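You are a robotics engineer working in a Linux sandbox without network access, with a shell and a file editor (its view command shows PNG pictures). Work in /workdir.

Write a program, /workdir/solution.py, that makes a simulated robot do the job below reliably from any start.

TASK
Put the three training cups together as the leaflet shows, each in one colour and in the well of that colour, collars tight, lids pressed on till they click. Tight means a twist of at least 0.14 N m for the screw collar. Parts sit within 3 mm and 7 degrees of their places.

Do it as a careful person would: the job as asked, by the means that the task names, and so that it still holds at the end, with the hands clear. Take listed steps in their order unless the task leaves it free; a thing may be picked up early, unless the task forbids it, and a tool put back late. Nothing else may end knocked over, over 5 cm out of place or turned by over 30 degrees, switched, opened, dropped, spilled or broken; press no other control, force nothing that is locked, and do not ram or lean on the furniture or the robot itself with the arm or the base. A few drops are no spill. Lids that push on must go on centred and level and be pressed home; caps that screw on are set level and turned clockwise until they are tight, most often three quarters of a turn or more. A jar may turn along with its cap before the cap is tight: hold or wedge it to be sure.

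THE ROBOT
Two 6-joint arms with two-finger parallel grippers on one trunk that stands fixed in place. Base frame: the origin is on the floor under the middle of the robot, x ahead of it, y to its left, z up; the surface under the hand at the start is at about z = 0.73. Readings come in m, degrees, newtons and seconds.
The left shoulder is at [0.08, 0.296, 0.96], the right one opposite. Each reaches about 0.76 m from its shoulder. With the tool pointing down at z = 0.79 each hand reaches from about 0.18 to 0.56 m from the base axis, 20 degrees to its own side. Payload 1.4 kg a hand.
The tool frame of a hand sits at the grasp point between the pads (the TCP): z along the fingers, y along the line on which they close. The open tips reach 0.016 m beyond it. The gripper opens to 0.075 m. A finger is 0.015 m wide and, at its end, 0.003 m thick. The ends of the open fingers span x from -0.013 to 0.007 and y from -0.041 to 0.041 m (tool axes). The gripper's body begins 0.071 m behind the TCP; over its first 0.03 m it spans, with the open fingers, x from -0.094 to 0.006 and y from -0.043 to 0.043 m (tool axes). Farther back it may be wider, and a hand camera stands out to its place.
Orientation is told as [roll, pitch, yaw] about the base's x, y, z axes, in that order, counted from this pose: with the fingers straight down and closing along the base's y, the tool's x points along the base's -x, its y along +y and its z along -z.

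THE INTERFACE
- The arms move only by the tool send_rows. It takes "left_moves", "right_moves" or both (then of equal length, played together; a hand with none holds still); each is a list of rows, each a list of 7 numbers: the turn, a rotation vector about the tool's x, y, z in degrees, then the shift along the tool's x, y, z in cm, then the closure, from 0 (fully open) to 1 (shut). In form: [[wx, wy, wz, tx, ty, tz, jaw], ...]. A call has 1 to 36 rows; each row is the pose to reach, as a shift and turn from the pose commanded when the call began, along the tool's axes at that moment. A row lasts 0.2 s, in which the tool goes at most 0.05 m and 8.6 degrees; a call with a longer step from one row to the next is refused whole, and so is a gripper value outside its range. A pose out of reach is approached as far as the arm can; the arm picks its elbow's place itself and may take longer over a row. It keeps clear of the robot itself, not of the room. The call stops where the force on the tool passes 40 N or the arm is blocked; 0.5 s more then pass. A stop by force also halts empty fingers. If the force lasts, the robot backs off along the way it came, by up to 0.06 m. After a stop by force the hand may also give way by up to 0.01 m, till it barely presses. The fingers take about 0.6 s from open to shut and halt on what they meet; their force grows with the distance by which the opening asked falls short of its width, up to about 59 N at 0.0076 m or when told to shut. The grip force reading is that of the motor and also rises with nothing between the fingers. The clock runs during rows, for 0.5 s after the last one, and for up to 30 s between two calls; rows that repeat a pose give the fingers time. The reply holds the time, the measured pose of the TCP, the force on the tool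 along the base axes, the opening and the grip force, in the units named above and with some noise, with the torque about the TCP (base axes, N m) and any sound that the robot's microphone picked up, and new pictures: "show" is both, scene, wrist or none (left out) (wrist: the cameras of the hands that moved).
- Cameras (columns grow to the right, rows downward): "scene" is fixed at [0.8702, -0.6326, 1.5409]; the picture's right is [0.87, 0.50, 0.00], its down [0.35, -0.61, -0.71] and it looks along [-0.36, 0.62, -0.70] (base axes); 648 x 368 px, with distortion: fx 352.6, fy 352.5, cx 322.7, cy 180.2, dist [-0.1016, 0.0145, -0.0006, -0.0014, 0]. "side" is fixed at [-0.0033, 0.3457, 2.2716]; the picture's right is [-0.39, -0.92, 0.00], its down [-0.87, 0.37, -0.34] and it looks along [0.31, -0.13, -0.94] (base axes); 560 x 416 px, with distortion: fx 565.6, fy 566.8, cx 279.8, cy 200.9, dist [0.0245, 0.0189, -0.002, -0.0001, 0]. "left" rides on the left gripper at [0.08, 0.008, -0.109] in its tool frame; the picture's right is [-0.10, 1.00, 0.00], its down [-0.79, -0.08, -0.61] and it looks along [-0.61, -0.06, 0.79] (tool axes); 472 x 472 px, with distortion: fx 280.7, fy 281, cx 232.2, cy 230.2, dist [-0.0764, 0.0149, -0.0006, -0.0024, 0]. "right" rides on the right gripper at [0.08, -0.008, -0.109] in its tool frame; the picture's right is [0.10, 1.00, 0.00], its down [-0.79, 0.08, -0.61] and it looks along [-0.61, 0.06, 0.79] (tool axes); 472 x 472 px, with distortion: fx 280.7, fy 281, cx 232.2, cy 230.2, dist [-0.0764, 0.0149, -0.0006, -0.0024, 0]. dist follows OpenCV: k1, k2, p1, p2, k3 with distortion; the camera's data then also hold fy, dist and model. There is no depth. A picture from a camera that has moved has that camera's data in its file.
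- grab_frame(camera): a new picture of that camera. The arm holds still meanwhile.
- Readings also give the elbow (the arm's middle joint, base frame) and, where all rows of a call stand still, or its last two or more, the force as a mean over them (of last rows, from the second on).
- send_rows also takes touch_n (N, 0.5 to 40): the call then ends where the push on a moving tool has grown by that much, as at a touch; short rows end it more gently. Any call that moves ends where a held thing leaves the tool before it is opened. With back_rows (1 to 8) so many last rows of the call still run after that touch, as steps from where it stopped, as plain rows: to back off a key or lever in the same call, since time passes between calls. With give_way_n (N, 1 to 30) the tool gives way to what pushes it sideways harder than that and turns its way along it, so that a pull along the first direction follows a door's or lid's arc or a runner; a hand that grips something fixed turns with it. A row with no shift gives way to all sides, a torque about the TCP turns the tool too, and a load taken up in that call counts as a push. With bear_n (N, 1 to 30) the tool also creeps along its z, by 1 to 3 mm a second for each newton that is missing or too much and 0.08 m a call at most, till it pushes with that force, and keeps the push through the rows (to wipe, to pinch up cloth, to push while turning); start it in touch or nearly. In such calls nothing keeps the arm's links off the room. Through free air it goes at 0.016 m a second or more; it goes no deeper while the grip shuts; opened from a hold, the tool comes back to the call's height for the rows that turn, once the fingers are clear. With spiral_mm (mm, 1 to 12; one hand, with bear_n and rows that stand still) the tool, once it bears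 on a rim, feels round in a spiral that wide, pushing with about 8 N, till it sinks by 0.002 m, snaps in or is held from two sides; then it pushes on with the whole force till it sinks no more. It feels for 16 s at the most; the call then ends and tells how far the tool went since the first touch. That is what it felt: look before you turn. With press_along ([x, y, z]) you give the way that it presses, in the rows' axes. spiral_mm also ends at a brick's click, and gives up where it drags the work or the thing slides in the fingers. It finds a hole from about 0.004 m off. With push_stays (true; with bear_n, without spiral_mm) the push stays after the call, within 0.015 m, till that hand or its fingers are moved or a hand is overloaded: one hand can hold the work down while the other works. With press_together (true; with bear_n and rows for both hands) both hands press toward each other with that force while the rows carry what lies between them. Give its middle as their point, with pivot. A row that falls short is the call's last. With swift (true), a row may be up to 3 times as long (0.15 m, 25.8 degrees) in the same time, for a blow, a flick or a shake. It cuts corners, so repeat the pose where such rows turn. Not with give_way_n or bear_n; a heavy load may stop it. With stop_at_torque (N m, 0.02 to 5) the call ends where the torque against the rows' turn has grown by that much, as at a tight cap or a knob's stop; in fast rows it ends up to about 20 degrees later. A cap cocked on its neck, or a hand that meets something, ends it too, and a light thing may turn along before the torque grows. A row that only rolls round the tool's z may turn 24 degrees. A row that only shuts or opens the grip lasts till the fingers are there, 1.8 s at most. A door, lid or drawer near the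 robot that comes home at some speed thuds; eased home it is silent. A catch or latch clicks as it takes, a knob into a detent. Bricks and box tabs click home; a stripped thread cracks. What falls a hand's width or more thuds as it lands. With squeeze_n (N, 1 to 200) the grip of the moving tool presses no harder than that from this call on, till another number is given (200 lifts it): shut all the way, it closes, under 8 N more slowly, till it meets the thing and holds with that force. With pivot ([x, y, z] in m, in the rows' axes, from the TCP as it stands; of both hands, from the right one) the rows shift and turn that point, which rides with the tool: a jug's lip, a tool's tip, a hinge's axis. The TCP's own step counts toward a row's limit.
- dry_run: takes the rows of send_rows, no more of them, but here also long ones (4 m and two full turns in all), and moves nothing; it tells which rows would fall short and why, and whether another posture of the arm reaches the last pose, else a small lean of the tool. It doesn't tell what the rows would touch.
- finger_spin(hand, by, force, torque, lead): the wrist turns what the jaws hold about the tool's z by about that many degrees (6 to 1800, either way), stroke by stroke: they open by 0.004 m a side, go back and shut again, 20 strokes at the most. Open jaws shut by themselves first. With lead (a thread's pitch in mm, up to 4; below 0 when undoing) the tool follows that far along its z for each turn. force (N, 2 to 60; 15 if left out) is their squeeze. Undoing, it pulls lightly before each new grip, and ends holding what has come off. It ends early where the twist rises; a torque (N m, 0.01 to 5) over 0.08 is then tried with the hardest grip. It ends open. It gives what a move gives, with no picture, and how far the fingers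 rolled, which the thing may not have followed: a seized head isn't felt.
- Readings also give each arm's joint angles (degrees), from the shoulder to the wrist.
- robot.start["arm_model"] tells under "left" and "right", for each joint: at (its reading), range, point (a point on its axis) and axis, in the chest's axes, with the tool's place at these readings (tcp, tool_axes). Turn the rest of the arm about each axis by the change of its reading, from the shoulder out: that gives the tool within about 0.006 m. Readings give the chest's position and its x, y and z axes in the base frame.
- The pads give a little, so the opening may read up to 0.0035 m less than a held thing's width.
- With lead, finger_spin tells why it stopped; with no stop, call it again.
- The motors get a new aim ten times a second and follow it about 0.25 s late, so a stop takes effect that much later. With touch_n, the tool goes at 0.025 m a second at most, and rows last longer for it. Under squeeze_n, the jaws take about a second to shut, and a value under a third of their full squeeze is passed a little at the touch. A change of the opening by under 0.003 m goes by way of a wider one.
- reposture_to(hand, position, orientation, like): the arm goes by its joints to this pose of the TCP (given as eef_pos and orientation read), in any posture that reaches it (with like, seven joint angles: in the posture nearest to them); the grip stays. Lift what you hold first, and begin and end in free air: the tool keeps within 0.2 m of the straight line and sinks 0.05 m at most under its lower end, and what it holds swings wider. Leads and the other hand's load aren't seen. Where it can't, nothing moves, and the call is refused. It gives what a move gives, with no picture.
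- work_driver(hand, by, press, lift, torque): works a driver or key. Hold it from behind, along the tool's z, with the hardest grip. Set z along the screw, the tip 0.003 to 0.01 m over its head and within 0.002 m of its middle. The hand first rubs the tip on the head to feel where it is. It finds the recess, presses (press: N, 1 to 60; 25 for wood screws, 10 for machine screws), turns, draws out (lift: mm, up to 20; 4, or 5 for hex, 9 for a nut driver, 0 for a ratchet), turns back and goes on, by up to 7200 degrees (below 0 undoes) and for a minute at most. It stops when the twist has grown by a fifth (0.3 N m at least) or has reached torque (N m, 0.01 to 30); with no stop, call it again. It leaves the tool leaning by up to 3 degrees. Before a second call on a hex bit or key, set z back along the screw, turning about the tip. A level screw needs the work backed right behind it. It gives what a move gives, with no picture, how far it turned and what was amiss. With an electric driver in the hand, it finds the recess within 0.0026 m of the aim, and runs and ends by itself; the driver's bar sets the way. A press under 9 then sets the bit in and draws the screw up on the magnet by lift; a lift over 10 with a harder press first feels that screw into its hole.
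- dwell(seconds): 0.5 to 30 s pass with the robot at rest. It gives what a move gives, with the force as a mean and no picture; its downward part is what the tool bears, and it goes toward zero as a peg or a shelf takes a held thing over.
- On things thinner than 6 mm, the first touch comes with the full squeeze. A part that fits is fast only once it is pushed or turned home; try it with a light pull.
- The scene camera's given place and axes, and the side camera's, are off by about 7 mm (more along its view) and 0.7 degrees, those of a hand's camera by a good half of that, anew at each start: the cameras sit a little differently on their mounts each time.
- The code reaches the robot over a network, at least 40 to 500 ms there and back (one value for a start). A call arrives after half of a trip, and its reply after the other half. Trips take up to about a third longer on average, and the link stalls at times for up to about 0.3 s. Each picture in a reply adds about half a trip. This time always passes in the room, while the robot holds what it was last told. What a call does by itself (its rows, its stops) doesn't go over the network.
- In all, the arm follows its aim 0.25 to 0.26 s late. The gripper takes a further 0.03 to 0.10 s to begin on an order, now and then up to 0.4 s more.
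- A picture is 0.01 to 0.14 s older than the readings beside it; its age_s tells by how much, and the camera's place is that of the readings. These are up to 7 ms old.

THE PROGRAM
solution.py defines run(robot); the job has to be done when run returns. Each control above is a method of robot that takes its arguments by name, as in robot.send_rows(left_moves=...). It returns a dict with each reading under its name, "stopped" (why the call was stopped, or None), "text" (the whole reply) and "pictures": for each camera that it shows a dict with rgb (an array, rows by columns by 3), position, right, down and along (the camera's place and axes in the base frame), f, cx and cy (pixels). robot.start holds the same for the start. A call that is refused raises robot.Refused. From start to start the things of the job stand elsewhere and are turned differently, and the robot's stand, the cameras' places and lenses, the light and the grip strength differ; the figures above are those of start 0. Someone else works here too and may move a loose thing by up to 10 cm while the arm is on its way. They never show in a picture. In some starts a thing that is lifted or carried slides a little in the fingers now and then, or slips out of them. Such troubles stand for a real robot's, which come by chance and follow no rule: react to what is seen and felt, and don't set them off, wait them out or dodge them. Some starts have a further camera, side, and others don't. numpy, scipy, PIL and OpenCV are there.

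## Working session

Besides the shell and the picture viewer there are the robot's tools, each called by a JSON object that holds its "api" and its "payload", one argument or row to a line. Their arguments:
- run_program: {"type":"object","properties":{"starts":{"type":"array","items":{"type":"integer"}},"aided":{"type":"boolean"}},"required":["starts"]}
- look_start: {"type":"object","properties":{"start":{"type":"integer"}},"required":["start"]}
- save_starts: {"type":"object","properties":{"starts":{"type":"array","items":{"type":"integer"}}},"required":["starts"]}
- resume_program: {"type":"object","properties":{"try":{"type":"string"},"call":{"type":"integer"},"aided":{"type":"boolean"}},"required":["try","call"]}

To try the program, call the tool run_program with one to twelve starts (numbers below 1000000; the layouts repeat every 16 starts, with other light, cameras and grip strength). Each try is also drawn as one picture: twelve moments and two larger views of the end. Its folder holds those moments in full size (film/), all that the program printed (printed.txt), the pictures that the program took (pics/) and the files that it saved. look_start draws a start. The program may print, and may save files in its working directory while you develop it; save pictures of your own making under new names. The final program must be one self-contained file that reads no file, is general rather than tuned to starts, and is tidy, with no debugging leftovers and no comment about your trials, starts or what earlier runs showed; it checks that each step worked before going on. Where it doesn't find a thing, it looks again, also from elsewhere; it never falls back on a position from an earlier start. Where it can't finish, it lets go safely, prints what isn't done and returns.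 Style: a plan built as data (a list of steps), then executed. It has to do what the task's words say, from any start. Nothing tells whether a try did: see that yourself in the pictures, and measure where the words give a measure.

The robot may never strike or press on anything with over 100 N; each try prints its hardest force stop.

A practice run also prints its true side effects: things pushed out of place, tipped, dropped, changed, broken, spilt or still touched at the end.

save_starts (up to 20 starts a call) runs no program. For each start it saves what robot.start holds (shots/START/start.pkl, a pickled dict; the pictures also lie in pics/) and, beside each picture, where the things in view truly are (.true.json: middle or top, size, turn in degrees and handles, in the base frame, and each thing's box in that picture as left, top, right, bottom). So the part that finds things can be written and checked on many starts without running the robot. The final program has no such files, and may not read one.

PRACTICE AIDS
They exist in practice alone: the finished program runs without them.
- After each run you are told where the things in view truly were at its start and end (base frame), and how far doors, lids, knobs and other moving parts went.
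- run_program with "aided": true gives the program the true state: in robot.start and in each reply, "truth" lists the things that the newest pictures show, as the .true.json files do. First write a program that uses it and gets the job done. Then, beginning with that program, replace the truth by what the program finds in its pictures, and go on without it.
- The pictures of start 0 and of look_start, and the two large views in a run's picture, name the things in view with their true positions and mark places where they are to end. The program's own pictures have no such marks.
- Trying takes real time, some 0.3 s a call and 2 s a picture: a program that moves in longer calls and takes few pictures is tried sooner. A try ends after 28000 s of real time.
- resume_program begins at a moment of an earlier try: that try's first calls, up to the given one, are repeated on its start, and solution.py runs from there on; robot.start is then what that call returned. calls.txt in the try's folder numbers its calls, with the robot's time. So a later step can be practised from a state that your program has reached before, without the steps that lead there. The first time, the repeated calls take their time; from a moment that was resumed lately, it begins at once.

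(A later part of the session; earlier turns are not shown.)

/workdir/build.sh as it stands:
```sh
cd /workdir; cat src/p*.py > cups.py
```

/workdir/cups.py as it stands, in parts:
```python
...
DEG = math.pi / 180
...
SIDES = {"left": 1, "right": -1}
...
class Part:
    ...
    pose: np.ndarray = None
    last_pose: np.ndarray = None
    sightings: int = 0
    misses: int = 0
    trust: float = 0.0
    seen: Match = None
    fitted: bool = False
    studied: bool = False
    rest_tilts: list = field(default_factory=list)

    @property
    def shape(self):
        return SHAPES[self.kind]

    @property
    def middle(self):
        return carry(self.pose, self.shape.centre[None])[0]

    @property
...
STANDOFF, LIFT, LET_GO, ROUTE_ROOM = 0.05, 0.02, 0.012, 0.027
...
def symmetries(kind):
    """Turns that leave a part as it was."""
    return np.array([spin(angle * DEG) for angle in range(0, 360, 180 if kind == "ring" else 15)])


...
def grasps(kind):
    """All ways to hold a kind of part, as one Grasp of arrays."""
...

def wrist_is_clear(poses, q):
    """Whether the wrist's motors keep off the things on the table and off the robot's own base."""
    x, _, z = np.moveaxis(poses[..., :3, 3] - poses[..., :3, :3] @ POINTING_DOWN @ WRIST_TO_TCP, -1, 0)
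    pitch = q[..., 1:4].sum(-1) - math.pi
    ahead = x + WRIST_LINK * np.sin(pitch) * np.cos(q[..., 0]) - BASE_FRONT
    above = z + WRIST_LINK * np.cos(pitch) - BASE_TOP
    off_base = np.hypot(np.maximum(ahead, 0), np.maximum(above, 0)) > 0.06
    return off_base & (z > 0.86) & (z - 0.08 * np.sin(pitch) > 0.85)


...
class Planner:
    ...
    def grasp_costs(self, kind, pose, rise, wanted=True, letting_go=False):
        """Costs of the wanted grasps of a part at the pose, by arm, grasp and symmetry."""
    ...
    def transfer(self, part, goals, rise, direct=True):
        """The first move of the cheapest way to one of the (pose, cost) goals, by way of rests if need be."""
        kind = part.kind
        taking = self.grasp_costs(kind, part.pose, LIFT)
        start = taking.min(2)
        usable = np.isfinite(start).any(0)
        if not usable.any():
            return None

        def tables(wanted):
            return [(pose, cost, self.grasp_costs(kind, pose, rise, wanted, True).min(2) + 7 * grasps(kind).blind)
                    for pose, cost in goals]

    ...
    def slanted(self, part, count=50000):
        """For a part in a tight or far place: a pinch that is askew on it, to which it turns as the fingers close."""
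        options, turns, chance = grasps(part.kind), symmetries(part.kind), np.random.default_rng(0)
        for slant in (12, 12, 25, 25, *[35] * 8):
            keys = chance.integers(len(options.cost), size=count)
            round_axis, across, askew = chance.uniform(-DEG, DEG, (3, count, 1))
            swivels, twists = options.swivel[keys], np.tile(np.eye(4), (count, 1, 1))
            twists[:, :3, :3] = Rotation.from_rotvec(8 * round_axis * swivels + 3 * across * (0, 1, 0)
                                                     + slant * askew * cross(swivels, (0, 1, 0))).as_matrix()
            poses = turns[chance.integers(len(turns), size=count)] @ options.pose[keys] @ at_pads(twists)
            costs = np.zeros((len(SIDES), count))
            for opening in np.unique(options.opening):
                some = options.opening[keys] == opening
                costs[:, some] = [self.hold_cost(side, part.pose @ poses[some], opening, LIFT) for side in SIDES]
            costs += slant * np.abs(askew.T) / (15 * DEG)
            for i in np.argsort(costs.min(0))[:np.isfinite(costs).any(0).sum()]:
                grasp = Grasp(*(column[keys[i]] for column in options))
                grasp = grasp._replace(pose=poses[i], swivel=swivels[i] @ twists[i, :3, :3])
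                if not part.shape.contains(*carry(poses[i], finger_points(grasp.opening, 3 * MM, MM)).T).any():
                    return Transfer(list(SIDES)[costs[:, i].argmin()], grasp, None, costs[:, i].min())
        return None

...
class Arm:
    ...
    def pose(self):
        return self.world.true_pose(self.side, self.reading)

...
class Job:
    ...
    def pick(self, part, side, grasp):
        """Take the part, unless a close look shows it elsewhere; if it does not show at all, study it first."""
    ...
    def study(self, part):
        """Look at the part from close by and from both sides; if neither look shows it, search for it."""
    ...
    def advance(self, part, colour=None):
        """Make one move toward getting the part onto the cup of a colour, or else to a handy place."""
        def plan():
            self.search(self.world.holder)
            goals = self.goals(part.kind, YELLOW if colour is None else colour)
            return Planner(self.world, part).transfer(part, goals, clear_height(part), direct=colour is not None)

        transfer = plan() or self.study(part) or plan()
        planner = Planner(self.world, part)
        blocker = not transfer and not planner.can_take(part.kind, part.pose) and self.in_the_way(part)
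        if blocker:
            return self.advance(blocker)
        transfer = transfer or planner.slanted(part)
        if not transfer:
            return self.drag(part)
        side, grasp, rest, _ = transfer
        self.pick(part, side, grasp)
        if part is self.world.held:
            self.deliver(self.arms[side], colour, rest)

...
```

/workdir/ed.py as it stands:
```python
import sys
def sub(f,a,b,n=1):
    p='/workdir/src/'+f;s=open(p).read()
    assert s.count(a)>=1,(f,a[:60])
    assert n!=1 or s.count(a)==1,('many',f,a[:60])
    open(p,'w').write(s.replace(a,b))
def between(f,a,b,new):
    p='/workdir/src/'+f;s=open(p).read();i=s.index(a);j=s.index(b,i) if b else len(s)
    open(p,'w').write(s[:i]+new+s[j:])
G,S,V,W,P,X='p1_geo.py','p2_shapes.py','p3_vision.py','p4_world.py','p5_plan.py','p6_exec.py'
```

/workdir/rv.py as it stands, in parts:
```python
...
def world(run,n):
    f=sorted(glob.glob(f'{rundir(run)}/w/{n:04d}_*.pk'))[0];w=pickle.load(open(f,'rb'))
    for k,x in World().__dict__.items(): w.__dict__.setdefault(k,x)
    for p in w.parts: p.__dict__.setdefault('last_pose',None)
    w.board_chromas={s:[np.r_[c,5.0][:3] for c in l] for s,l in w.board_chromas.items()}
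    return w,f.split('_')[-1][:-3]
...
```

View /workdir/runs/034_start72/film.png

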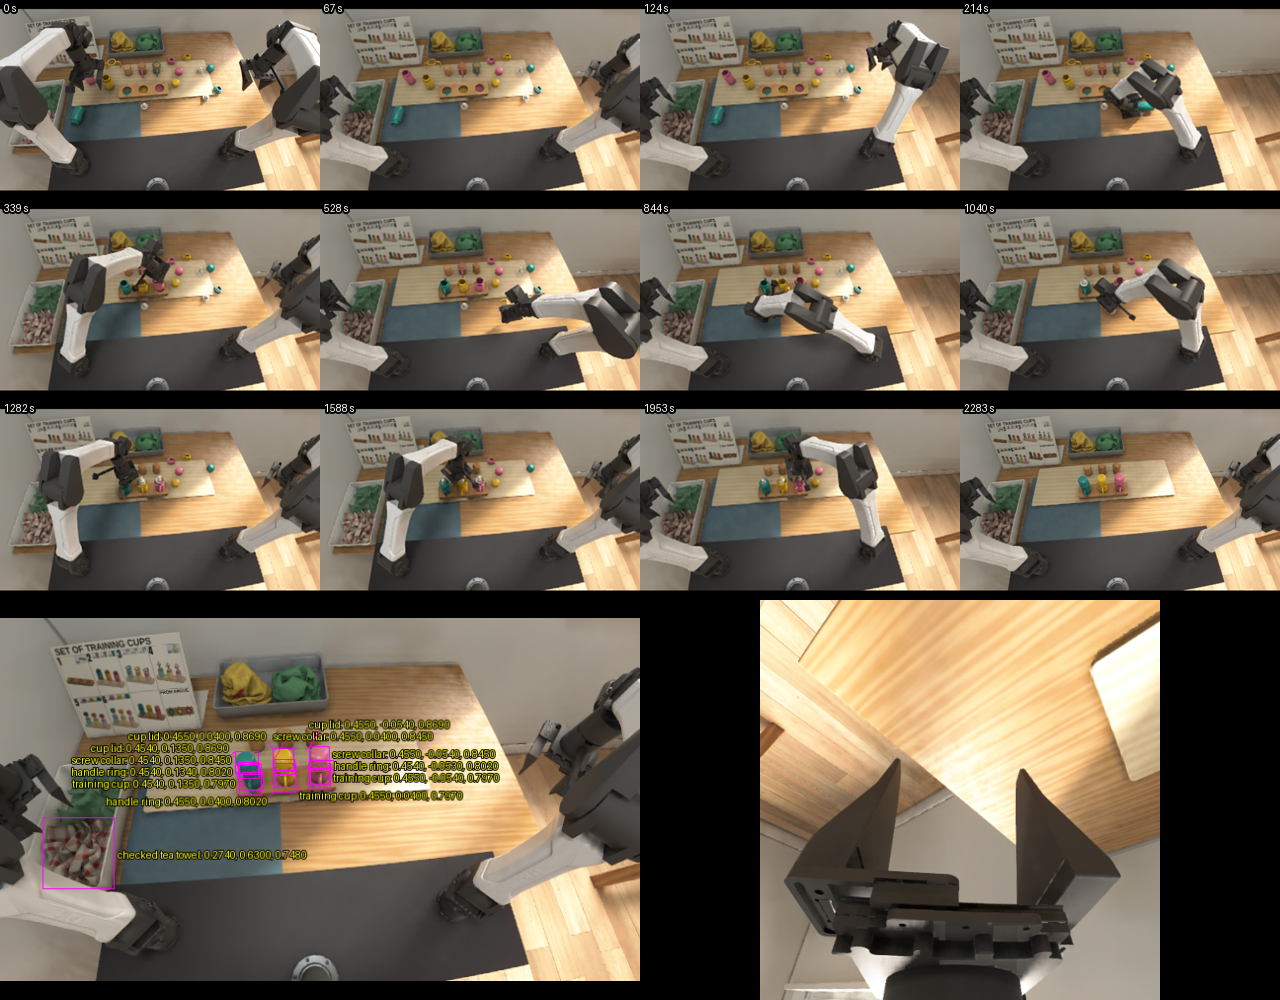

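```bash
cd /workdir; awk '$1>=155 && $1<=300' runs/034_start72/out.txt | grep -v creep | cut -c1-230 | head -150
```

```text
157 447s   look r | teal ring [455.6 139.5 828.1] t0.1 h91 q0.82/100 err[0.6 4.4 1.6] T0 Y-90.0 | teal cup [454.9 139.1 748.3] t0.3 h25 q0.82/93 err[0.1 4.4 0.3] T0 Y180.0
157 447s ===== 6 put the ring on the yellow cup real 489 cpu 67
157 447s  plan t yellow ring [687.4 236.3 759.4] t77.5 h4 q0.72/85 err[-1.4 4.4 3.0] T76 Y3.0 l [664.8 184.2 761.5] q[36 98 14] d0.507 lean33 b110 w8 c19.8 -> [330.0 -202.1 755.3]
158 467s     travel r [280.0 -520.0 980.0] q[67 90  0] d0.394 lean10 [0.5 0.5 -0.3]
160 476s     travel l [637.9 182.8 803.6] q[33 98 15] d0.485 lean33 [-0.1 -1.1 -6.0]
161 477s   look l | yellow ring [688.3 236.5 759.0] t77.0 h4 q0.87/211 err[-0.5 4.7 2.5] T76 Y3.0 | yellow cup [456.5 44.5 748.2] t0.3 h-29 UNSEEN err[0.8 4.6 0.2] T0 Y-128.0
163 484s     closed 9.6
165 486s   look l | yellow ring [686.4 237.2 783.1] t76.9 h3 q0.86/175 err[2.5 6.2 2.6] T77 Y7.0 | yellow cup [456.5 44.5 748.2] t0.3 h-29 UNSEEN err[0.8 4.6 0.2] T0 Y-128.0 grip [-3.2 -1.2 -0.4] [-0.5 -1.0 2.0] w9.6
165 486s  placing l [280.3 -174.8 752.0] q[ -7  69 -20] d0.383 lean44
167 496s     travel l [280.3 -174.8 772.0] q[ -4  69 -20] d0.383 lean44 [-1.7 1.2 -8.4]
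168 497s   look l | yellow ring [331.9 -203.0 785.1] t64.7 h-89 q0.80/174 err[3.7 2.1 -0.3] T65 Y-89.0 | yellow cup [456.5 44.5 748.2] t0.3 h-29 UNSEEN err[0.8 4.6 0.2] T0 Y-128.0 grip [-3.2 -1.3 -0.4] [-0.6 -0.9 1.8] w9.6
169 500s     let go
172 505s   look l | yellow ring [330.5 -202.1 755.4] t64.6 h-90 q0.80/196 err[3.5 3.0 -0.1] T65 Y-90.0 | yellow cup [456.7 44.2 748.2] t0.3 h-29 UNSEEN err[0.9 4.3 0.2] T0 Y-128.0
172 505s  plan t yellow ring [330.5 -202.1 755.4] t64.6 h-90 q0.80/196 err[3.5 3.0 -0.1] T65 Y-90.0 r [278.8 -186.5 753.2] q[ -6  83 -65] d0.169 lean19 b50 w8 c10.4 -> False
173 519s     travel l [280.0 520.0 980.0] q[67 90  0] d0.394 lean10 [-2.8 0.4 0.8]
175 528s     travel r [268.7 -199.7 800.3] q[ 11  83 -67] d0.170 lean19 [-1.1 3.0 -0.3]
176 529s   look r | yellow ring [330.7 -202.6 755.3] t64.8 h-90 q0.81/198 err[3.6 2.6 -0.1] T65 Y-90.0 | yellow cup [456.5 44.2 748.3] t0.3 h-29 q0.78/97 err[0.7 4.3 0.3] T0 Y-128.0
178 537s     closed 10.3
180 540s   look r | yellow ring [326.2 -206.3 786.3] t65.4 h-92 q0.80/166 err[3.7 2.0 0.2] T65 Y-91.0 | yellow cup [456.5 44.1 748.3] t0.3 h-29 q0.81/42 err[0.7 4.2 0.3] T0 Y-128.0 grip [2.1 1.6 0.5] [-0.3 -0.1 2.4] w10.3
180 540s  placing r [415.6 11.4 813.5] q[ 40 140 -93] d0.422 lean50
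181 544s    !! heard: thud stopped in row 11 (right hand): the held thing left the tool; the commanded pose is now the measured one
181 544s PRINT put the ring on the yellow cup: the yellow ring slipped out of the fingers
184 548s     regain None
185 552s     travel r [378.6 -153.8 903.3] q[ 53  86 -26] d0.381 lean10 [1.0 -0.3 -1.6]
187 554s   look r +yellow ring | yellow ring [349.2 -132.1 757.2] t70.4 h-107 q0.87/211 err[1.9 1.7 1.0] T70 Y-88.0 | yellow cup [456.4 43.8 748.2] t0.3 h-29 q0.76/124 err[0.6 3.9 0.2] T0 Y-128.0
187 554s  plan t yellow ring [349.2 -132.1 757.2] t70.4 h-107 q0.87/211 err[1.9 1.7 1.0] T70 Y-88.0 l [344.7 -122.0 785.5] q[ 6 91 38] d0.386 lean34 b90 w4 c22.8 -> [318.9 -199.1 755.3]
188 576s     travel r [280.0 -520.0 980.0] q[67 90  0] d0.394 lean10 [-0.6 -0.3 4.9]
190 583s     travel l [327.4 -100.2 827.1] q[10 91 39] d0.366 lean34 [3.7 7.8 -13.0]
191 584s   look l | yellow ring [349.5 -131.3 756.0] t70.4 h-107 q0.86/180 err[2.1 2.5 -0.2] T70 Y-88.0 | yellow cup [456.4 43.8 748.2] t0.3 h-29 UNSEEN err[0.6 3.9 0.2] T0 Y-128.0
197 602s     closed 3.4
199 605s   look l | yellow ring [346.1 -128.7 782.0] t71.8 h-107 q0.82/98 err[1.7 2.3 1.3] T72 Y-88.0 | yellow cup [456.4 43.9 748.2] t0.3 h-29 UNSEEN err[0.6 4.1 0.2] T0 Y-128.0 grip [0.0 0.6 -0.6] [-1.1 0.2 0.6] w3.4
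199 605s  placing l [320.8 -187.6 783.3] q[21 77 34] d0.447 lean33
200 608s     travel l [320.8 -187.6 803.3] q[24 77 34] d0.450 lean33 [-2.0 0.9 -7.1]
201 608s   look l | yellow ring [323.0 -199.9 782.9] t64.1 h-119 q0.76/102 err[2.0 2.2 0.3] T64 Y-117.0 | yellow cup [456.4 43.9 748.2] t0.3 h-29 UNSEEN err[0.6 4.1 0.2] T0 Y-128.0 grip [0.0 0.5 -0.6] [-0.7 -0.1 0.5] w3.4
202 612s     let go
205 617s   look l ~yellow ring | yellow ring [321.0 -205.8 746.1] t64.2 h-117 q0.69/177 err[5.4 -4.9 -9.5] T65 Y-121.0 | yellow cup [456.4 44.0 748.3] t0.3 h-29 UNSEEN err[0.6 4.2 0.3] T0 Y-128.0
205 617s  plan t yellow ring [321.0 -205.8 746.1] t64.2 h-117 q0.69/177 err[5.4 -4.9 -9.5] T65 Y-121.0 l [319.0 -192.2 772.6] q[-10  90  37] d0.389 lean45 b90 w4 c27.8 -> [318.9 -199.1 755.3]
207 638s     travel l [301.1 -161.6 807.8] q[-10  90  37] d0.356 lean45 [-0.8 0.2 3.7]
208 639s   look l | yellow ring [320.0 -204.6 747.7] t64.7 h-118 q0.56/139 err[4.5 -3.6 -7.7] T65 Y-121.0 | yellow cup [456.3 44.5 748.3] t0.3 h-29 UNSEEN err[0.5 4.6 0.3] T0 Y-128.0
209 642s    !! left hand out of reach, approached as far as the arm can: row 1 (row 1: the arm would meet the robot's body; short by 0.008 m and 2.0 degrees)
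209 642s PRINT put the ring on the yellow cup: the left arm did not get through: a pose was out of reach
211 645s    !! left hand out of reach, approached as far as the arm can: row 1 (row 1: the arm would meet the robot's body; short by 0.004 m and 0.0 degrees)
211 645s  plan t yellow ring [320.0 -204.6 747.7] t64.7 h-118 q0.56/139 err[4.5 -3.6 -7.7] T65 Y-121.0 l [318.2 -191.3 774.4] q[-9 90 37] d0.390 lean45 b90 w4 c27.8 -> [318.9 -199.1 755.3]
213 664s     regain None
214 666s     travel l [300.4 -161.0 809.9] q[-9 90 37] d0.358 lean45 [-3.8 -2.7 5.8]
215 667s   look l | yellow ring [319.8 -204.1 748.2] t64.8 h-118 q0.56/140 err[4.2 -3.1 -7.3] T65 Y-121.0 | yellow cup [456.3 44.6 748.3] t0.3 h-29 UNSEEN err[0.5 4.8 0.3] T0 Y-128.0
216 669s    !! left hand out of reach, approached as far as the arm can: row 1 (row 1: the arm would meet the robot's body; short by 0.005 m and 1.0 degrees)
216 669s PRINT put the ring on the yellow cup: the left arm did not get through: a pose was out of reach
218 671s    !! left hand out of reach, approached as far as the arm can: row 2 (row 2: the arm would meet the robot's body; short by 0.008 m and 0.0 degrees)
218 671s ===== 7 put the ring on the pink cup real 724 cpu 151
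218 671s  plan t pink ring [602.1 45.6 797.4] t0.3 h90 UNSEEN err[2.2 5.7 1.9] T0 Y-90.0 l [598.3 47.7 803.8] q[39 88 -4] d0.497 lean30 b30 w56 c1.0 -> False
220 674s     regain None
221 679s     travel l [576.3 60.0 847.1] q[38 88 -4] d0.481 lean30 [-7.2 -5.8 -6.1]
222 680s   look l | pink ring [602.1 45.7 797.4] t0.3 h90 q0.82/136 err[2.2 5.7 1.9] T0 Y-90.0 | pink cup [456.5 -50.4 748.1] t0.2 h-57 UNSEEN err[2.5 4.8 0.1] T0 Y164.0
225 690s     closed 56.3
227 693s   look l | pink ring [600.5 48.0 821.2] t0.9 h91 q0.80/156 err[2.2 5.3 2.7] T1 Y-90.0 | pink cup [456.5 -50.4 748.1] t0.2 h-57 UNSEEN err[2.5 4.8 0.1] T0 Y164.0 grip [-0.7 -0.1 -0.2] [0.2 0.2 -0.2] w56.3
227 693s  placing l [453.8 -48.9 836.1] q[28 97 12] d0.439 lean30
228 698s     travel l [453.5 -43.7 879.4] q[21 87 14] d0.414 lean37 [-2.9 -0.4 -7.4]
229 699s   look l | pink ring [461.0 -45.6 879.4] t12.0 h91 q0.83/148 err[2.3 4.3 0.5] T12 Y-90.0 | pink cup [456.2 -50.6 748.2] t0.1 h-58 q0.77/121 err[2.1 4.5 0.2] T0 Y164.0 grip [-0.8 -0.1 -0.0] [0.2 0.2 -0.3] w56.3
231 705s   look l | pink ring [454.1 -47.2 851.8] t11.8 h90 q0.83/128 err[1.7 4.8 1.8] T12 Y-90.0 | pink cup [456.3 -50.4 748.3] t0.1 h-58 q0.73/96 err[2.3 4.6 0.3] T0 Y164.0 grip [-0.8 -0.1 -0.2] [0.3 0.2 -0.2] w56.3
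233 709s   look l | pink ring [455.6 -46.1 855.4] t11.5 h91 q0.84/131 err[1.5 5.1 1.4] T11 Y-90.0 | pink cup [456.4 -50.4 748.2] t0.0 h-58 q0.72/96 err[2.4 4.7 0.2] T0 Y164.0 grip [-0.7 -0.1 -0.2] [0.3 0.3 -0.1] w56.3
236 721s   look l | pink ring [458.3 -50.6 828.2] t0.0 h91 q0.80/57 err[1.3 4.4 0.7] T0 Y-90.0 | pink cup [456.5 -50.3 748.3] t0.1 h-57 q0.71/88 err[0.5 4.7 0.3] T0 Y165.0 grip [-0.8 -0.1 -0.2] [0.3 0.6 -0.1] w56.3
236 721s     let go
239 726s   look l | pink ring [458.2 -50.7 828.4] t0.3 h91 q0.81/82 err[1.2 4.5 1.9] T0 Y-90.0 | pink cup [457.1 -50.7 748.3] t0.2 h-57 q0.73/74 err[1.3 4.3 0.3] T0 Y165.0
239 726s ===== 6 put the ring on the yellow cup real 791 cpu 158
239 726s  plan t yellow ring [319.8 -204.2 748.3] t64.8 h-118 UNSEEN err[4.2 -3.2 -7.2] T65 Y-121.0 r [373.8 -214.7 752.5] q[ 35  67 -39] d0.350 lean24 b50 w8 c13.0 -> False
240 746s     travel l [280.0 520.0 980.0] q[67 90  0] d0.394 lean10 [-0.9 -0.6 0.3]
242 755s     travel r [378.9 -234.1 798.3] q[ 45  67 -43] d0.361 lean24 [-3.2 2.3 -6.2]
243 756s   look r | yellow ring [319.3 -200.4 756.3] t64.9 h-121 q0.88/187 err[3.7 0.6 0.9] T65 Y-121.0 | yellow cup [456.2 44.9 748.2] t0.4 h-29 UNSEEN err[0.5 5.1 0.2] T0 Y-128.0
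246 766s     closed 9.4
248 769s   look r | yellow ring [319.0 -199.6 788.1] t66.2 h-122 q0.80/173 err[2.7 1.6 1.2] T66 Y-130.0 | yellow cup [456.2 44.9 748.2] t0.4 h-29 UNSEEN err[0.5 5.1 0.2] T0 Y-128.0 grip [-0.6 0.6 -0.1] [-1.8 -1.8 1.1] w9.4
248 769s  placing None
248 769s PRINT put aside yellow ring
248 769s  placing r [324.7 -232.9 753.5] q[-2 68 17] d0.222 lean27
249 772s     travel r [324.7 -232.9 773.5] q[ 3 68 17] d0.225 lean27 [-0.5 -1.2 0.1]
250 773s   look r | yellow ring [306.6 -177.8 775.6] t64.3 h-179 q0.82/174 err[2.7 2.6 0.9] T64 Y177.0 | yellow cup [456.3 44.6 748.2] t0.4 h-29 UNSEEN err[0.5 4.8 0.2] T0 Y-128.0 grip [-0.5 0.6 0.1] [-2.1 -1.7 1.3] w9.4
251 776s     let go
254 781s   look r | yellow ring [309.9 -180.5 756.0] t65.1 h180 q0.84/186 err[2.1 2.4 0.7] T65 Y179.0 | yellow cup [456.3 44.7 748.2] t0.4 h-29 UNSEEN err[0.6 4.9 0.2] T0 Y-128.0
254 781s  plan t yellow ring [309.9 -180.5 756.0] t65.1 h180 q0.84/186 err[2.1 2.4 0.7] T65 Y179.0 r [326.2 -128.9 754.1] q[ 23 109  30] d0.313 lean20 b50 w8 c9.9 -> False
256 794s     travel r [312.7 -118.9 801.2] q[ 34 109  33] d0.319 lean20 [-3.6 -3.8 -3.5]
257 794s   look r | yellow ring [310.9 -179.5 754.8] t65.0 h179 q0.77/199 err[3.1 3.3 -0.5] T65 Y179.0 | yellow cup [456.3 44.7 748.2] t0.4 h-29 UNSEEN err[0.6 4.8 0.2] T0 Y-128.0
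261 808s     closed 9.9
263 810s   look r | yellow ring [306.6 -180.5 784.6] t66.1 h178 q0.80/166 err[2.9 3.4 -0.3] T66 Y-177.0 | yellow cup [456.3 44.7 748.2] t0.4 h-29 UNSEEN err[0.6 4.9 0.2] T0 Y-128.0 grip [1.6 1.5 -0.9] [1.7 -1.2 1.8] w9.9
263 810s  placing r [416.8 11.4 813.1] q[ 44 141 -90] d0.433 lean51
264 819s     travel r [417.9 12.9 850.6] q[ 36 135 -91] d0.409 lean46 [-1.4 -1.0 -4.7]
265 820s   look r | yellow ring [457.7 40.5 877.6] t13.5 h-45 q0.84/144 err[0.8 4.3 0.7] T14 Y-44.0 | yellow cup [456.3 44.7 748.2] t0.4 h-29 q0.79/91 err[0.6 4.9 0.2] T0 Y-128.0 grip [1.9 1.7 -1.2] [2.1 -1.1 1.9] w9.9
267 825s   look r | yellow ring [456.5 42.7 858.7] t12.1 h-45 q0.85/140 err[1.6 4.9 0.8] T12 Y-44.0 | yellow cup [456.3 44.7 748.2] t0.4 h-29 q0.77/82 err[0.6 4.9 0.2] T0 Y-128.0 grip [2.0 1.8 -1.3] [2.3 -1.0 1.9] w9.9
270 838s   look r | yellow ring [457.6 45.3 828.1] t0.3 h-44 q0.77/71 err[1.6 4.4 0.6] T0 Y-45.0 | yellow cup [456.2 44.7 748.2] t0.4 h-29 q0.79/84 err[0.5 4.9 0.2] T0 Y-130.0 grip [2.1 1.9 -1.4] [2.4 -1.1 1.8] w9.9
270 838s     let go
273 845s   look r | yellow ring [457.2 45.1 828.5] t0.3 h-44 q0.80/105 err[1.1 4.0 2.0] T0 Y-45.0 | yellow cup [456.1 44.5 748.3] t0.4 h-28 q0.85/88 err[0.3 4.7 0.3] T0 Y-130.0
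273 845s  plan t yellow ring [457.2 45.1 828.5] t0.3 h-44 q0.80/105 err[1.1 4.0 2.0] T0 Y-45.0 r [455.3 41.7 835.3] q[ 40  81 -20] d0.460 lean25 b25 w56 c0.7 -> False
274 852s     travel r [387.2 29.2 857.4] q[ 60 141 -82] d0.448 lean52 [0.0 1.6 5.2]
276 858s     travel r [445.2 23.4 880.7] q[ 45  81 -21] d0.455 lean25 [0.1 0.8 -2.4]
277 859s   look r | yellow ring [457.7 44.8 828.1] t0.2 h-44 q0.77/58 err[1.7 3.7 1.6] T0 Y-45.0 | yellow cup [456.5 44.3 748.3] t0.4 h-29 q0.86/87 err[0.7 4.4 0.3] T0 Y-130.0
279 867s     closed 54.6
281 869s   look r | yellow ring [457.1 42.5 853.7] t1.1 h-44 q0.84/118 err[1.7 4.3 1.2] T1 Y-45.0 | yellow cup [456.5 44.2 748.2] t0.4 h-29 q0.77/78 err[0.8 4.4 0.2] T0 Y-129.0 grip [-0.1 0.1 -0.5] [-0.4 -0.2 0.1] w54.6
281 869s  placing r [451.5 42.9 832.3] q[ 40 101  25] d0.460 lean25
282 873s     travel r [452.4 39.4 875.9] q[33 92 26] d0.437 lean30 [1.6 -0.6 5.7]
283 873s   look r | yellow ring [454.9 42.6 866.5] t11.5 h-89 q0.81/148 err[1.6 4.5 1.5] T12 Y-89.0 | yellow cup [456.6 44.0 748.2] t0.4 h-29 q0.69/89 err[0.8 4.2 0.2] T0 Y-129.0 grip [-0.2 0.1 -0.4] [-0.5 -0.4 -0.0] w54.6
285 878s   look r | yellow ring [456.2 40.5 859.0] t11.9 h-90 q0.80/135 err[1.2 4.6 1.1] T12 Y-90.0 | yellow cup [456.5 44.0 748.2] t0.4 h-29 q0.67/91 err[0.8 4.2 0.2] T0 Y-129.0 grip [-0.2 0.1 -0.3] [-0.6 -0.4 -0.0] w54.6
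290 896s   look r | yellow ring [456.3 47.6 861.1] t11.7 h-90 q0.75/117 err[1.3 4.7 1.1] T12 Y-90.0 | yellow cup [456.5 43.7 748.2] t0.4 h-29 q0.70/108 err[0.7 4.9 0.2] T0 Y-127.0 grip [-0.2 0.1 -0.3] [-0.5 -0.4 0.1] w54.6
293 908s   look r | yellow ring [458.0 44.8 827.8] t0.4 h-89 UNSEEN err[1.2 4.9 1.3] T0 Y-90.0 | yellow cup [456.3 43.8 748.2] t0.4 h-29 q0.72/84 err[0.6 4.1 0.2] T0 Y-126.0 grip [-0.2 0.1 -0.3] [-0.5 -0.4 0.1] w54.6
293 908s     let go
296 914s   look r | yellow ring [457.3 44.9 828.3] t0.1 h-90 q0.77/61 err[0.2 4.9 1.8] T0 Y-90.0 | yellow cup [456.2 44.2 748.2] t0.4 h-29 q0.75/89 err[0.5 4.5 0.2] T0 Y-126.0
296 914s ===== 8 put a spout on the teal cup real 995 cpu 200
296 914s  plan t spout [362.6 43.3 730.0] t0.2 h0 UNSEEN err[1.6 3.3 0.0] T0 Y-98.0 l [357.5 46.1 770.1] q[-2 96 11] d0.294 lean30 b30 w16 c0.1 -> False
297 920s     travel r [280.0 -520.0 980.0] q[67 90  0] d0.394 lean10 [0.9 1.4 3.9]
299 929s     travel l [335.7 58.3 813.4] q[ 5 97 12] d0.280 lean30 [-1.6 3.3 -5.3]
300 930s   look l | spout [362.7 43.4 730.0] t0.2 h0 q0.81/132 err[1.7 3.3 -0.0] T0 Y-98.0 | teal cup [455.0 139.4 748.2] t0.5 h25 q0.83/68 err[0.1 4.8 0.2] T0 Y180.0
```

```bash
cd /workdir; awk '$1>=120 && $1<=250' runs/034_start70/out.txt | grep -v creep | cut -c1-230 | head -130
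```

```text
122 359s   look r | teal ring [455.1 32.3 828.2] t0.2 h90 q0.88/115 err[-0.9 -3.8 1.7] T0 Y90.0 | teal cup [454.5 31.9 748.3] t0.3 h-33 q0.83/98 err[-1.3 -3.8 0.3] T0 Y-116.0
122 359s ===== 6 put the ring on the yellow cup real 399 cpu 56
122 359s  plan t yellow ring [334.2 302.7 783.7] t0.1 h-180 q0.89/189 err[0.2 -1.3 0.2] T0 Y1.0 l [330.8 300.7 790.5] q[  5 104  31] d0.210 lean25 b25 w56 c0.6 -> False
123 367s     travel r [280.0 -520.0 980.0] q[67 90  0] d0.394 lean10 [-2.0 -0.4 -0.8]
125 372s     travel l [312.5 290.0 835.8] q[ 20 105  34] d0.215 lean25 [-3.7 2.9 -0.7]
126 373s   look l | yellow ring [334.1 302.5 783.8] t0.1 h-180 q0.86/208 err[0.1 -1.5 0.3] T0 Y1.0 | yellow cup [453.0 -64.5 748.4] t0.4 h-45 UNSEEN err[-2.7 -3.6 0.4] T0 Y-48.0
130 386s     closed 56.2
132 388s   look l | yellow ring [334.7 303.9 816.2] t5.9 h-179 q0.87/170 err[-0.8 -1.4 1.9] T7 Y1.0 | yellow cup [453.0 -64.5 748.4] t0.4 h-45 UNSEEN err[-2.7 -3.6 0.4] T0 Y-48.0 grip [-2.8 0.2 1.2] [-2.0 5.1 0.7] w56.2
132 388s  placing l [449.8 -58.4 835.2] q[ 31  78 -17] d0.447 lean30
133 392s    !! stopped in row 9 (left hand): the held thing left the tool; the commanded pose is now the measured one
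133 392s PRINT put the ring on the yellow cup: the yellow ring slipped out of the fingers
136 396s     regain None
137 400s     travel l [327.6 294.1 903.3] q[ 50  85 -27] d0.312 lean10 [-2.4 -0.2 -5.0]
139 402s   look l +yellow ring | yellow ring [363.9 301.6 757.6] t64.0 h23 q0.87/159 err[-0.4 -1.0 1.8] T65 Y23.0 | yellow cup [453.0 -64.5 748.4] t0.4 h-45 UNSEEN err[-2.7 -3.6 0.4] T0 Y-48.0
139 402s  plan t yellow ring [363.9 301.6 757.6] t64.0 h23 q0.87/159 err[-0.4 -1.0 1.8] T65 Y23.0 l [353.2 296.4 786.5] q[ 20 122 -40] d0.277 lean32 b90 w4 c17.9 -> [318.9 319.1 755.3]
141 424s     travel l [341.0 272.6 828.7] q[ 33 122 -34] d0.288 lean32 [-3.8 2.0 -3.2]
142 425s   look l | yellow ring [363.6 301.7 757.4] t64.2 h23 q0.84/153 err[-0.7 -0.8 1.7] T65 Y23.0 | yellow cup [453.0 -64.4 748.4] t0.4 h-45 UNSEEN err[-2.7 -3.5 0.4] T0 Y-48.0
146 437s     closed 4.1
148 440s   look l | yellow ring [363.3 303.9 789.2] t65.5 h24 q0.88/81 err[-0.3 0.3 2.0] T65 Y24.0 | yellow cup [453.0 -64.4 748.4] t0.4 h-45 UNSEEN err[-2.7 -3.5 0.4] T0 Y-48.0 grip [0.5 -0.4 -0.2] [1.0 2.1 0.2] w4.1
148 440s  placing l [325.0 309.3 784.4] q[ 67 102  37] d0.394 lean31
149 445s     travel l [325.0 309.3 804.4] q[ 70 102  37] d0.395 lean31 [-1.7 -1.4 -1.2]
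150 446s   look l | yellow ring [320.9 320.8 776.2] t65.3 h119 q0.90/83 err[-3.0 -0.5 2.0] T65 Y113.0 | yellow cup [453.0 -64.4 748.4] t0.4 h-45 UNSEEN err[-2.7 -3.5 0.4] T0 Y-48.0 grip [0.4 -0.4 -0.0] [1.1 2.0 0.3] w4.1
151 450s     let go
154 454s   look l | yellow ring [320.3 319.9 757.7] t65.0 h120 q0.85/164 err[-2.6 -2.3 2.3] T65 Y120.0 | yellow cup [453.0 -64.4 748.4] t0.4 h-45 UNSEEN err[-2.7 -3.5 0.4] T0 Y-48.0
154 454s  plan t yellow ring [320.3 319.9 757.7] t65.0 h120 q0.85/164 err[-2.6 -2.3 2.3] T65 Y120.0 l [284.1 279.4 757.3] q[ -1  90 -53] d0.169 lean15 b55 w8 c9.6 -> False
156 467s     travel l [271.3 282.6 805.6] q[ 16  90 -53] d0.173 lean15 [-1.0 -1.8 -0.3]
157 468s   look l | yellow ring [321.3 321.0 756.3] t64.9 h120 q0.85/196 err[-1.7 -1.3 0.9] T65 Y120.0 | yellow cup [453.0 -64.5 748.4] t0.4 h-45 UNSEEN err[-2.7 -3.6 0.4] T0 Y-48.0
159 476s     closed 9.4
161 479s   look l | yellow ring [316.4 323.9 786.4] t65.4 h122 q0.86/163 err[-0.9 -1.1 0.2] T65 Y121.0 | yellow cup [453.0 -64.5 748.4] t0.4 h-45 UNSEEN err[-2.7 -3.6 0.4] T0 Y-48.0 grip [2.9 -1.7 0.4] [-0.2 -0.4 -2.5] w9.3
161 479s  placing l [412.7 -31.4 813.0] q[ 47 145 -89] d0.445 lean55
162 486s     travel l [413.4 -33.1 850.7] q[ 37 140 -89] d0.422 lean50 [-1.0 0.5 -5.6]
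163 487s   look l | yellow ring [456.3 -61.0 878.5] t13.5 h45 q0.83/150 err[-2.7 -3.7 1.7] T13 Y43.0 | yellow cup [452.8 -64.2 748.4] t0.3 h-45 q0.76/87 err[-3.0 -3.3 0.4] T0 Y-48.0 grip [3.0 -1.8 0.4] [-0.8 -0.1 -2.4] w9.3
165 491s   look l | yellow ring [453.4 -61.4 857.3] t11.9 h45 q0.83/144 err[-2.5 -3.5 1.3] T12 Y43.0 | yellow cup [452.7 -64.2 748.4] t0.3 h-45 q0.76/85 err[-3.0 -3.3 0.4] T0 Y-48.0 grip [3.1 -1.8 0.4] [-1.1 0.1 -2.3] w9.3
168 503s   look l | yellow ring [454.0 -64.8 827.7] t0.9 h44 q0.80/66 err[-1.6 -3.8 0.2] T0 Y44.0 | yellow cup [452.7 -64.1 748.3] t0.3 h-45 q0.80/89 err[-2.1 -3.3 0.3] T0 Y-46.0 grip [2.9 -1.7 0.9] [-1.9 0.7 -2.0] w9.3
168 503s     let go
171 508s   look l | yellow ring [453.1 -64.7 828.3] t0.3 h44 q0.83/103 err[-2.8 -3.6 1.8] T0 Y44.0 | yellow cup [452.2 -64.1 748.3] t0.3 h-45 q0.88/90 err[-2.5 -3.2 0.3] T0 Y-46.0
171 508s  plan t yellow ring [453.1 -64.7 828.3] t0.3 h44 q0.83/103 err[-2.8 -3.6 1.8] T0 Y44.0 r [450.2 -65.5 835.7] q[44 94 17] d0.432 lean15 b15 w56 c0.6 -> False
173 520s     travel l [280.0 520.0 980.0] q[67 90  0] d0.394 lean10 [-0.8 -0.4 0.8]
175 527s     travel r [437.5 -68.8 883.9] q[51 94 17] d0.436 lean15 [0.4 -3.8 -7.5]
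176 528s   look r | yellow ring [453.2 -64.7 828.3] t0.1 h44 q0.81/113 err[-2.8 -3.6 1.8] T0 Y44.0 | yellow cup [452.3 -64.0 748.3] t0.3 h-45 q0.87/93 err[-2.4 -3.1 0.3] T0 Y-46.0
183 548s     closed 56.0
185 552s   look r | yellow ring [451.1 -65.6 853.6] t1.0 h44 q0.84/144 err[-2.3 -2.8 1.1] T1 Y44.0 | yellow cup [452.0 -64.2 748.3] t0.3 h-45 q0.81/103 err[-2.7 -3.3 0.3] T0 Y-45.0 grip [0.1 0.1 -0.2] [0.1 -0.1 -0.0] w56.0
185 552s  placing r [451.6 -65.5 835.2] q[ 46  83 -28] d0.436 lean15
186 555s     travel r [451.4 -61.9 879.5] q[ 66  93 -25] d0.477 lean8 [-0.6 1.5 -2.7]
187 556s   look r | yellow ring [453.4 -63.7 875.8] t11.7 h89 q0.88/150 err[-3.4 -2.7 1.8] T11 Y89.0 | yellow cup [451.8 -64.3 748.4] t0.3 h-45 q0.75/117 err[-2.9 -3.4 0.4] T0 Y-45.0 grip [0.1 0.1 -0.3] [0.1 -0.0 -0.2] w56.0
189 560s   look r | yellow ring [451.6 -58.2 859.7] t11.8 h90 q0.88/147 err[-2.4 -3.2 1.7] T12 Y90.0 | yellow cup [451.8 -64.4 748.4] t0.3 h-45 q0.78/114 err[-2.9 -3.4 0.4] T0 Y-45.0 grip [0.2 0.1 -0.3] [0.1 -0.0 -0.3] w56.0
191 564s   look r | yellow ring [452.0 -61.5 857.3] t12.0 h90 q0.87/146 err[-3.0 -3.6 1.4] T12 Y90.0 | yellow cup [451.7 -64.5 748.5] t0.3 h-45 q0.77/108 err[-3.0 -3.5 0.5] T0 Y-45.0 grip [0.2 0.1 -0.3] [0.1 -0.0 -0.3] w56.0
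194 576s   look r | yellow ring [451.7 -65.7 828.8] t0.2 h89 q0.81/77 err[-2.3 -3.8 1.3] T0 Y90.0 | yellow cup [451.8 -64.5 748.4] t0.3 h-44 q0.87/94 err[-3.0 -3.6 0.4] T0 Y-46.0 grip [0.2 0.1 -0.3] [0.1 0.3 -0.1] w56.0
194 576s     let go
197 581s   look r | yellow ring [451.9 -65.2 828.3] t0.3 h89 q0.84/108 err[-2.0 -3.3 1.8] T0 Y90.0 | yellow cup [451.7 -64.8 748.4] t0.3 h-44 q0.86/89 err[-3.0 -3.8 0.4] T0 Y-46.0
197 581s ===== 7 put the ring on the pink cup real 612 cpu 91
197 581s  plan t pink ring [598.0 -64.9 797.5] t0.4 h89 q0.89/136 err[-1.8 -5.0 2.0] T0 Y-90.0 r [594.2 -67.0 804.0] q[35 87 -5] d0.486 lean30 b30 w56 c0.9 -> False
199 587s     travel r [572.2 -79.2 847.1] q[35 87 -6] d0.470 lean30 [0.2 -1.6 -10.7]
200 588s   look r | pink ring [598.0 -65.0 797.5] t0.4 h89 q0.83/136 err[-1.9 -5.1 2.0] T0 Y-90.0 | pink cup [451.4 -159.5 748.4] t0.3 h-64 UNSEEN err[-3.4 -3.7 0.4] T0 Y-172.0
202 595s     closed 55.9
204 598s   look r | pink ring [595.7 -67.1 819.8] t1.0 h89 q0.82/154 err[-2.7 -4.2 2.4] T1 Y-90.0 | pink cup [451.5 -159.5 748.4] t0.3 h-64 UNSEEN err[-3.3 -3.7 0.4] T0 Y-172.0 grip [-0.5 0.1 -0.4] [-0.3 0.3 0.1] w55.9
204 598s  placing r [447.6 -161.1 836.7] q[13 85 -9] d0.328 lean30
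205 603s     travel r [447.7 -157.4 881.0] q[ 29  97 -10] d0.363 lean26 [-1.2 -1.4 -5.1]
206 604s   look r | pink ring [453.1 -156.2 877.5] t11.4 h89 q0.82/148 err[-3.9 -4.1 1.5] T11 Y-90.0 | pink cup [451.5 -159.5 748.4] t0.3 h-64 q0.74/100 err[-3.3 -3.7 0.4] T0 Y-172.0 grip [-0.2 0.1 -0.7] [-0.3 0.4 0.0] w55.9
208 608s   look r | pink ring [449.4 -156.6 858.4] t12.2 h90 q0.84/129 err[-4.6 -3.7 1.5] T12 Y-90.0 | pink cup [451.4 -159.6 748.4] t0.3 h-64 q0.76/101 err[-3.4 -3.7 0.4] T0 Y-172.0 grip [-0.1 0.1 -0.9] [-0.4 0.5 -0.1] w55.9
210 612s   look r | pink ring [451.1 -157.5 857.7] t12.1 h89 q0.85/126 err[-4.0 -3.7 1.7] T12 Y-90.0 | pink cup [451.4 -159.7 748.5] t0.2 h-64 q0.71/89 err[-3.4 -3.8 0.5] T0 Y-172.0 grip [-0.1 0.1 -1.0] [-0.3 0.5 -0.0] w55.9
213 624s   look r | pink ring [451.7 -160.2 828.9] t0.5 h89 q0.74/59 err[-4.4 -4.4 1.4] T0 Y-90.0 | pink cup [451.4 -159.7 748.5] t0.2 h-63 q0.75/94 err[-4.4 -4.8 0.5] T0 Y-173.0 grip [0.0 0.1 -1.1] [-0.4 1.1 -0.1] w55.9
213 624s     let go
216 630s   look r | pink ring [452.0 -160.4 828.5] t0.7 h89 q0.79/82 err[-4.3 -4.6 2.0] T0 Y-90.0 | pink cup [451.8 -159.6 748.6] t0.3 h-63 q0.78/87 err[-4.0 -4.6 0.6] T0 Y-173.0
216 630s ===== 8 put a spout on the teal cup real 671 cpu 95
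216 630s  plan t spout [359.8 -30.6 730.0] t0.2 h1 q0.78/116 err[-2.3 -2.7 -0.0] T0 Y1.0 l [356.0 -27.1 770.5] q[12 92  3] d0.362 lean25 b25 w16 c0.0 -> False
217 635s     travel r [280.0 -520.0 980.0] q[67 90  0] d0.394 lean10 [-1.5 0.9 -3.4]
219 643s     travel l [340.7 -12.3 815.7] q[18 92  4] d0.350 lean25 [-0.8 1.9 -6.2]
220 644s   look l | spout [359.9 -30.6 730.0] t0.2 h1 q0.81/132 err[-2.2 -2.6 -0.0] T0 Y1.0 | teal cup [454.4 31.6 748.3] t0.6 h-33 q0.80/85 err[-1.5 -3.9 0.3] T0 Y-116.0
223 654s PRINT put a spout on the teal cup: the left hand did not get the grip it meant to
225 658s  plan t spout [359.9 -30.6 730.0] t0.2 h1 q0.81/132 err[-10.2 13.4 -0.0] T0 Y13.0 l [356.5 -27.5 770.9] q[21 91  3] d0.384 lean20 b20 w16 c0.0 -> False
227 662s     travel l [344.1 -15.5 817.9] q[27 91  4] d0.377 lean20 [-0.1 -0.2 -2.4]
228 663s   look l ~spout | spout [367.9 -46.8 730.0] t0.0 h4 q0.80/133 err[-2.1 -2.8 -0.0] T0 Y13.0 | teal cup [454.2 31.5 748.3] t0.5 h-33 q0.78/85 err[-1.6 -4.0 0.3] T0 Y-116.0
228 663s  plan t spout [367.9 -46.8 730.0] t0.0 h4 q0.80/133 err[-2.1 -2.8 -0.0] T0 Y13.0 l [363.4 -43.0 770.0] q[ 6 94  8] d0.359 lean30 b30 w16 c0.1 -> False
229 666s     travel l [344.4 -26.8 813.3] q[11 95  8] d0.342 lean30 [-0.2 -0.5 2.5]
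230 667s   look l | spout [367.8 -46.7 729.9] t0.1 h5 q0.75/137 err[-2.2 -2.7 -0.1] T0 Y13.0 | teal cup [454.2 31.5 748.3] t0.5 h-33 q0.73/72 err[-1.7 -4.0 0.3] T0 Y-116.0
232 675s     closed 14.4
234 678s   look l | spout [364.6 -46.1 754.4] t0.1 h5 q0.79/111 err[-2.4 -2.1 0.4] T1 Y13.0 | teal cup [454.2 31.6 748.3] t0.6 h-33 q0.69/48 err[-1.7 -4.0 0.3] T0 Y-116.0 grip [0.2 -0.2 0.6] [-0.3 -0.7 -0.7] w14.4
234 678s  placing l [450.1 33.7 883.0] q[30 92  3] d0.404 lean29
235 683s     travel l [444.9 38.8 914.0] q[15 92  3] d0.359 lean41 [1.3 0.7 1.5]
236 684s   look l | spout [453.8 30.3 872.0] t11.5 h14 q0.73/109 err[-2.3 -2.6 0.6] T11 Y23.0 | teal cup [454.2 31.7 748.3] t0.6 h-33 q0.79/74 err[-1.6 -3.8 0.3] T0 Y-116.0 grip [0.2 -0.2 0.6] [-0.3 -0.7 -0.7] w14.4
238 689s   look l | spout [454.8 33.2 856.5] t12.0 h14 q0.77/109 err[-2.5 -2.6 1.1] T11 Y23.0 | teal cup [454.2 31.7 748.3] t0.5 h-33 q0.83/61 err[-1.7 -3.9 0.3] T0 Y-116.0 grip [0.2 -0.2 0.7] [-0.5 -0.9 -1.0] w14.4
240 693s   look l | spout [455.0 31.6 858.7] t12.1 h14 q0.77/110 err[-2.3 -2.2 1.3] T11 Y22.0 | teal cup [454.1 31.8 748.3] t0.5 h-33 q0.81/64 err[-1.7 -3.8 0.3] T0 Y-116.0 grip [0.1 -0.2 0.7] [-0.6 -1.0 -1.1] w14.4
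242 703s   look l | spout [454.2 32.4 841.0] t0.1 h15 q0.78/84 err[-1.8 -3.6 1.0] T1 Y22.0 | teal cup [454.0 31.8 748.3] t0.5 h-33 q0.78/32 err[-0.8 -3.8 0.3] T0 Y-117.0 grip [0.1 -0.2 0.7] [-0.8 -0.8 -1.5] w14.4
242 703s     let go
245 708s   look l | spout [452.7 32.8 841.3] t0.2 h13 q0.84/112 err[-2.3 -2.2 1.3] T0 Y22.0 | teal cup [453.4 32.3 748.3] t0.5 h-33 q0.76/30 err[-1.5 -3.3 0.3] T0 Y-117.0
245 708s ===== 9 put a spout on the yellow cup real 756 cpu 104
245 708s  plan t spout [690.3 -157.0 733.1] t8.1 h3 q0.81/79 err[-2.0 -6.0 0.9] T8 Y-147.0 r [687.8 -159.6 770.8] q[ 7 83 -3] d0.478 lean47 b55 w16 c1.1 -> False
246 714s     travel l [280.0 520.0 980.0] q[67 90  0] d0.394 lean10 [-2.0 -3.7 3.0]
248 722s     travel r [653.4 -172.5 804.7] q[ 3 82 -4] d0.444 lean47 [-0.1 1.8 -4.2]
249 723s   look r | spout [690.3 -157.0 733.1] t8.1 h3 UNSEEN err[-2.0 -6.0 0.9] T8 Y-147.0 | yellow cup [451.9 -64.6 748.5] t0.1 h-44 UNSEEN err[-3.1 -3.6 0.5] T0 Y-46.0
250 726s     travel r [642.6 -195.9 852.6] q[ 42  73 -26] d0.496 lean35 [-0.0 -2.1 -4.2]
```

```bash
cd /workdir; export OMP_NUM_THREADS=1; cp -r src src_034; cp cups.py cups_034.py; python - <<'E'
from ed import *
sub(W,'    rest_tilts: list = field(default_factory=list)\n','    rest_tilts: list = field(default_factory=list)\n    failed_holds: list = field(default_factory=list)\n')
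sub(P,'''        taking = self.grasp_costs(kind, part.pose, LIFT)
''','''        taking = self.grasp_costs(kind, part.pose, LIFT) + failure_costs(part)
''')
sub(P,'''def wrist_is_clear(poses, q):''','''def failure_costs(part):
    """Extra costs, by arm, grasp and symmetry, of the holds that are like one that has failed on the part."""
    poses = part.pose @ symmetries(part.kind) @ grasps(part.kind).pose[:, None]
    costs = np.zeros((len(SIDES), *poses.shape[:2]))
    for side, hand in part.failed_holds:
        near = np.linalg.norm(poses[..., :3, 3] - hand[:3, 3], axis=-1) < 0.015
        parallel = (poses[..., :3, :3] * hand[:3, :3]).sum((-2, -1)) > 1 + 2 * math.cos(25 * DEG)
        costs[list(SIDES).index(side)] += 3 * (near & parallel)
    return costs


def wrist_is_clear(poses, q):''')
sub(P,'''        options, turns, chance = grasps(part.kind), symmetries(part.kind), np.random.default_rng(0)
''','''        options, turns = grasps(part.kind), symmetries(part.kind)
        chance = np.random.default_rng(len(part.failed_holds))
''')
sub(X,'''        transfer = plan() or self.study(part) or plan()
''','''        if any(np.linalg.norm(hand[:3, 3] - part.middle) < 0.06 for _, hand in part.failed_holds):
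            self.study(part)
        transfer = plan() or self.study(part) or plan()
''')
sub(X,'''        self.pick(part, side, grasp)
        if part is self.world.held:
''','''        part.failed_holds.append((side, part.pose @ grasp.pose))
        self.pick(part, side, grasp)
        part.failed_holds.pop()
        if part is self.world.held:
''')
E
sh build.sh; grep -n "self.advance\|def advance" cups.py
```

```text
2138:    def advance(self, part, colour=None):
2151:            return self.advance(blocker)
2194:                        self.advance(part)
2210:            self.advance(part, colour)
```

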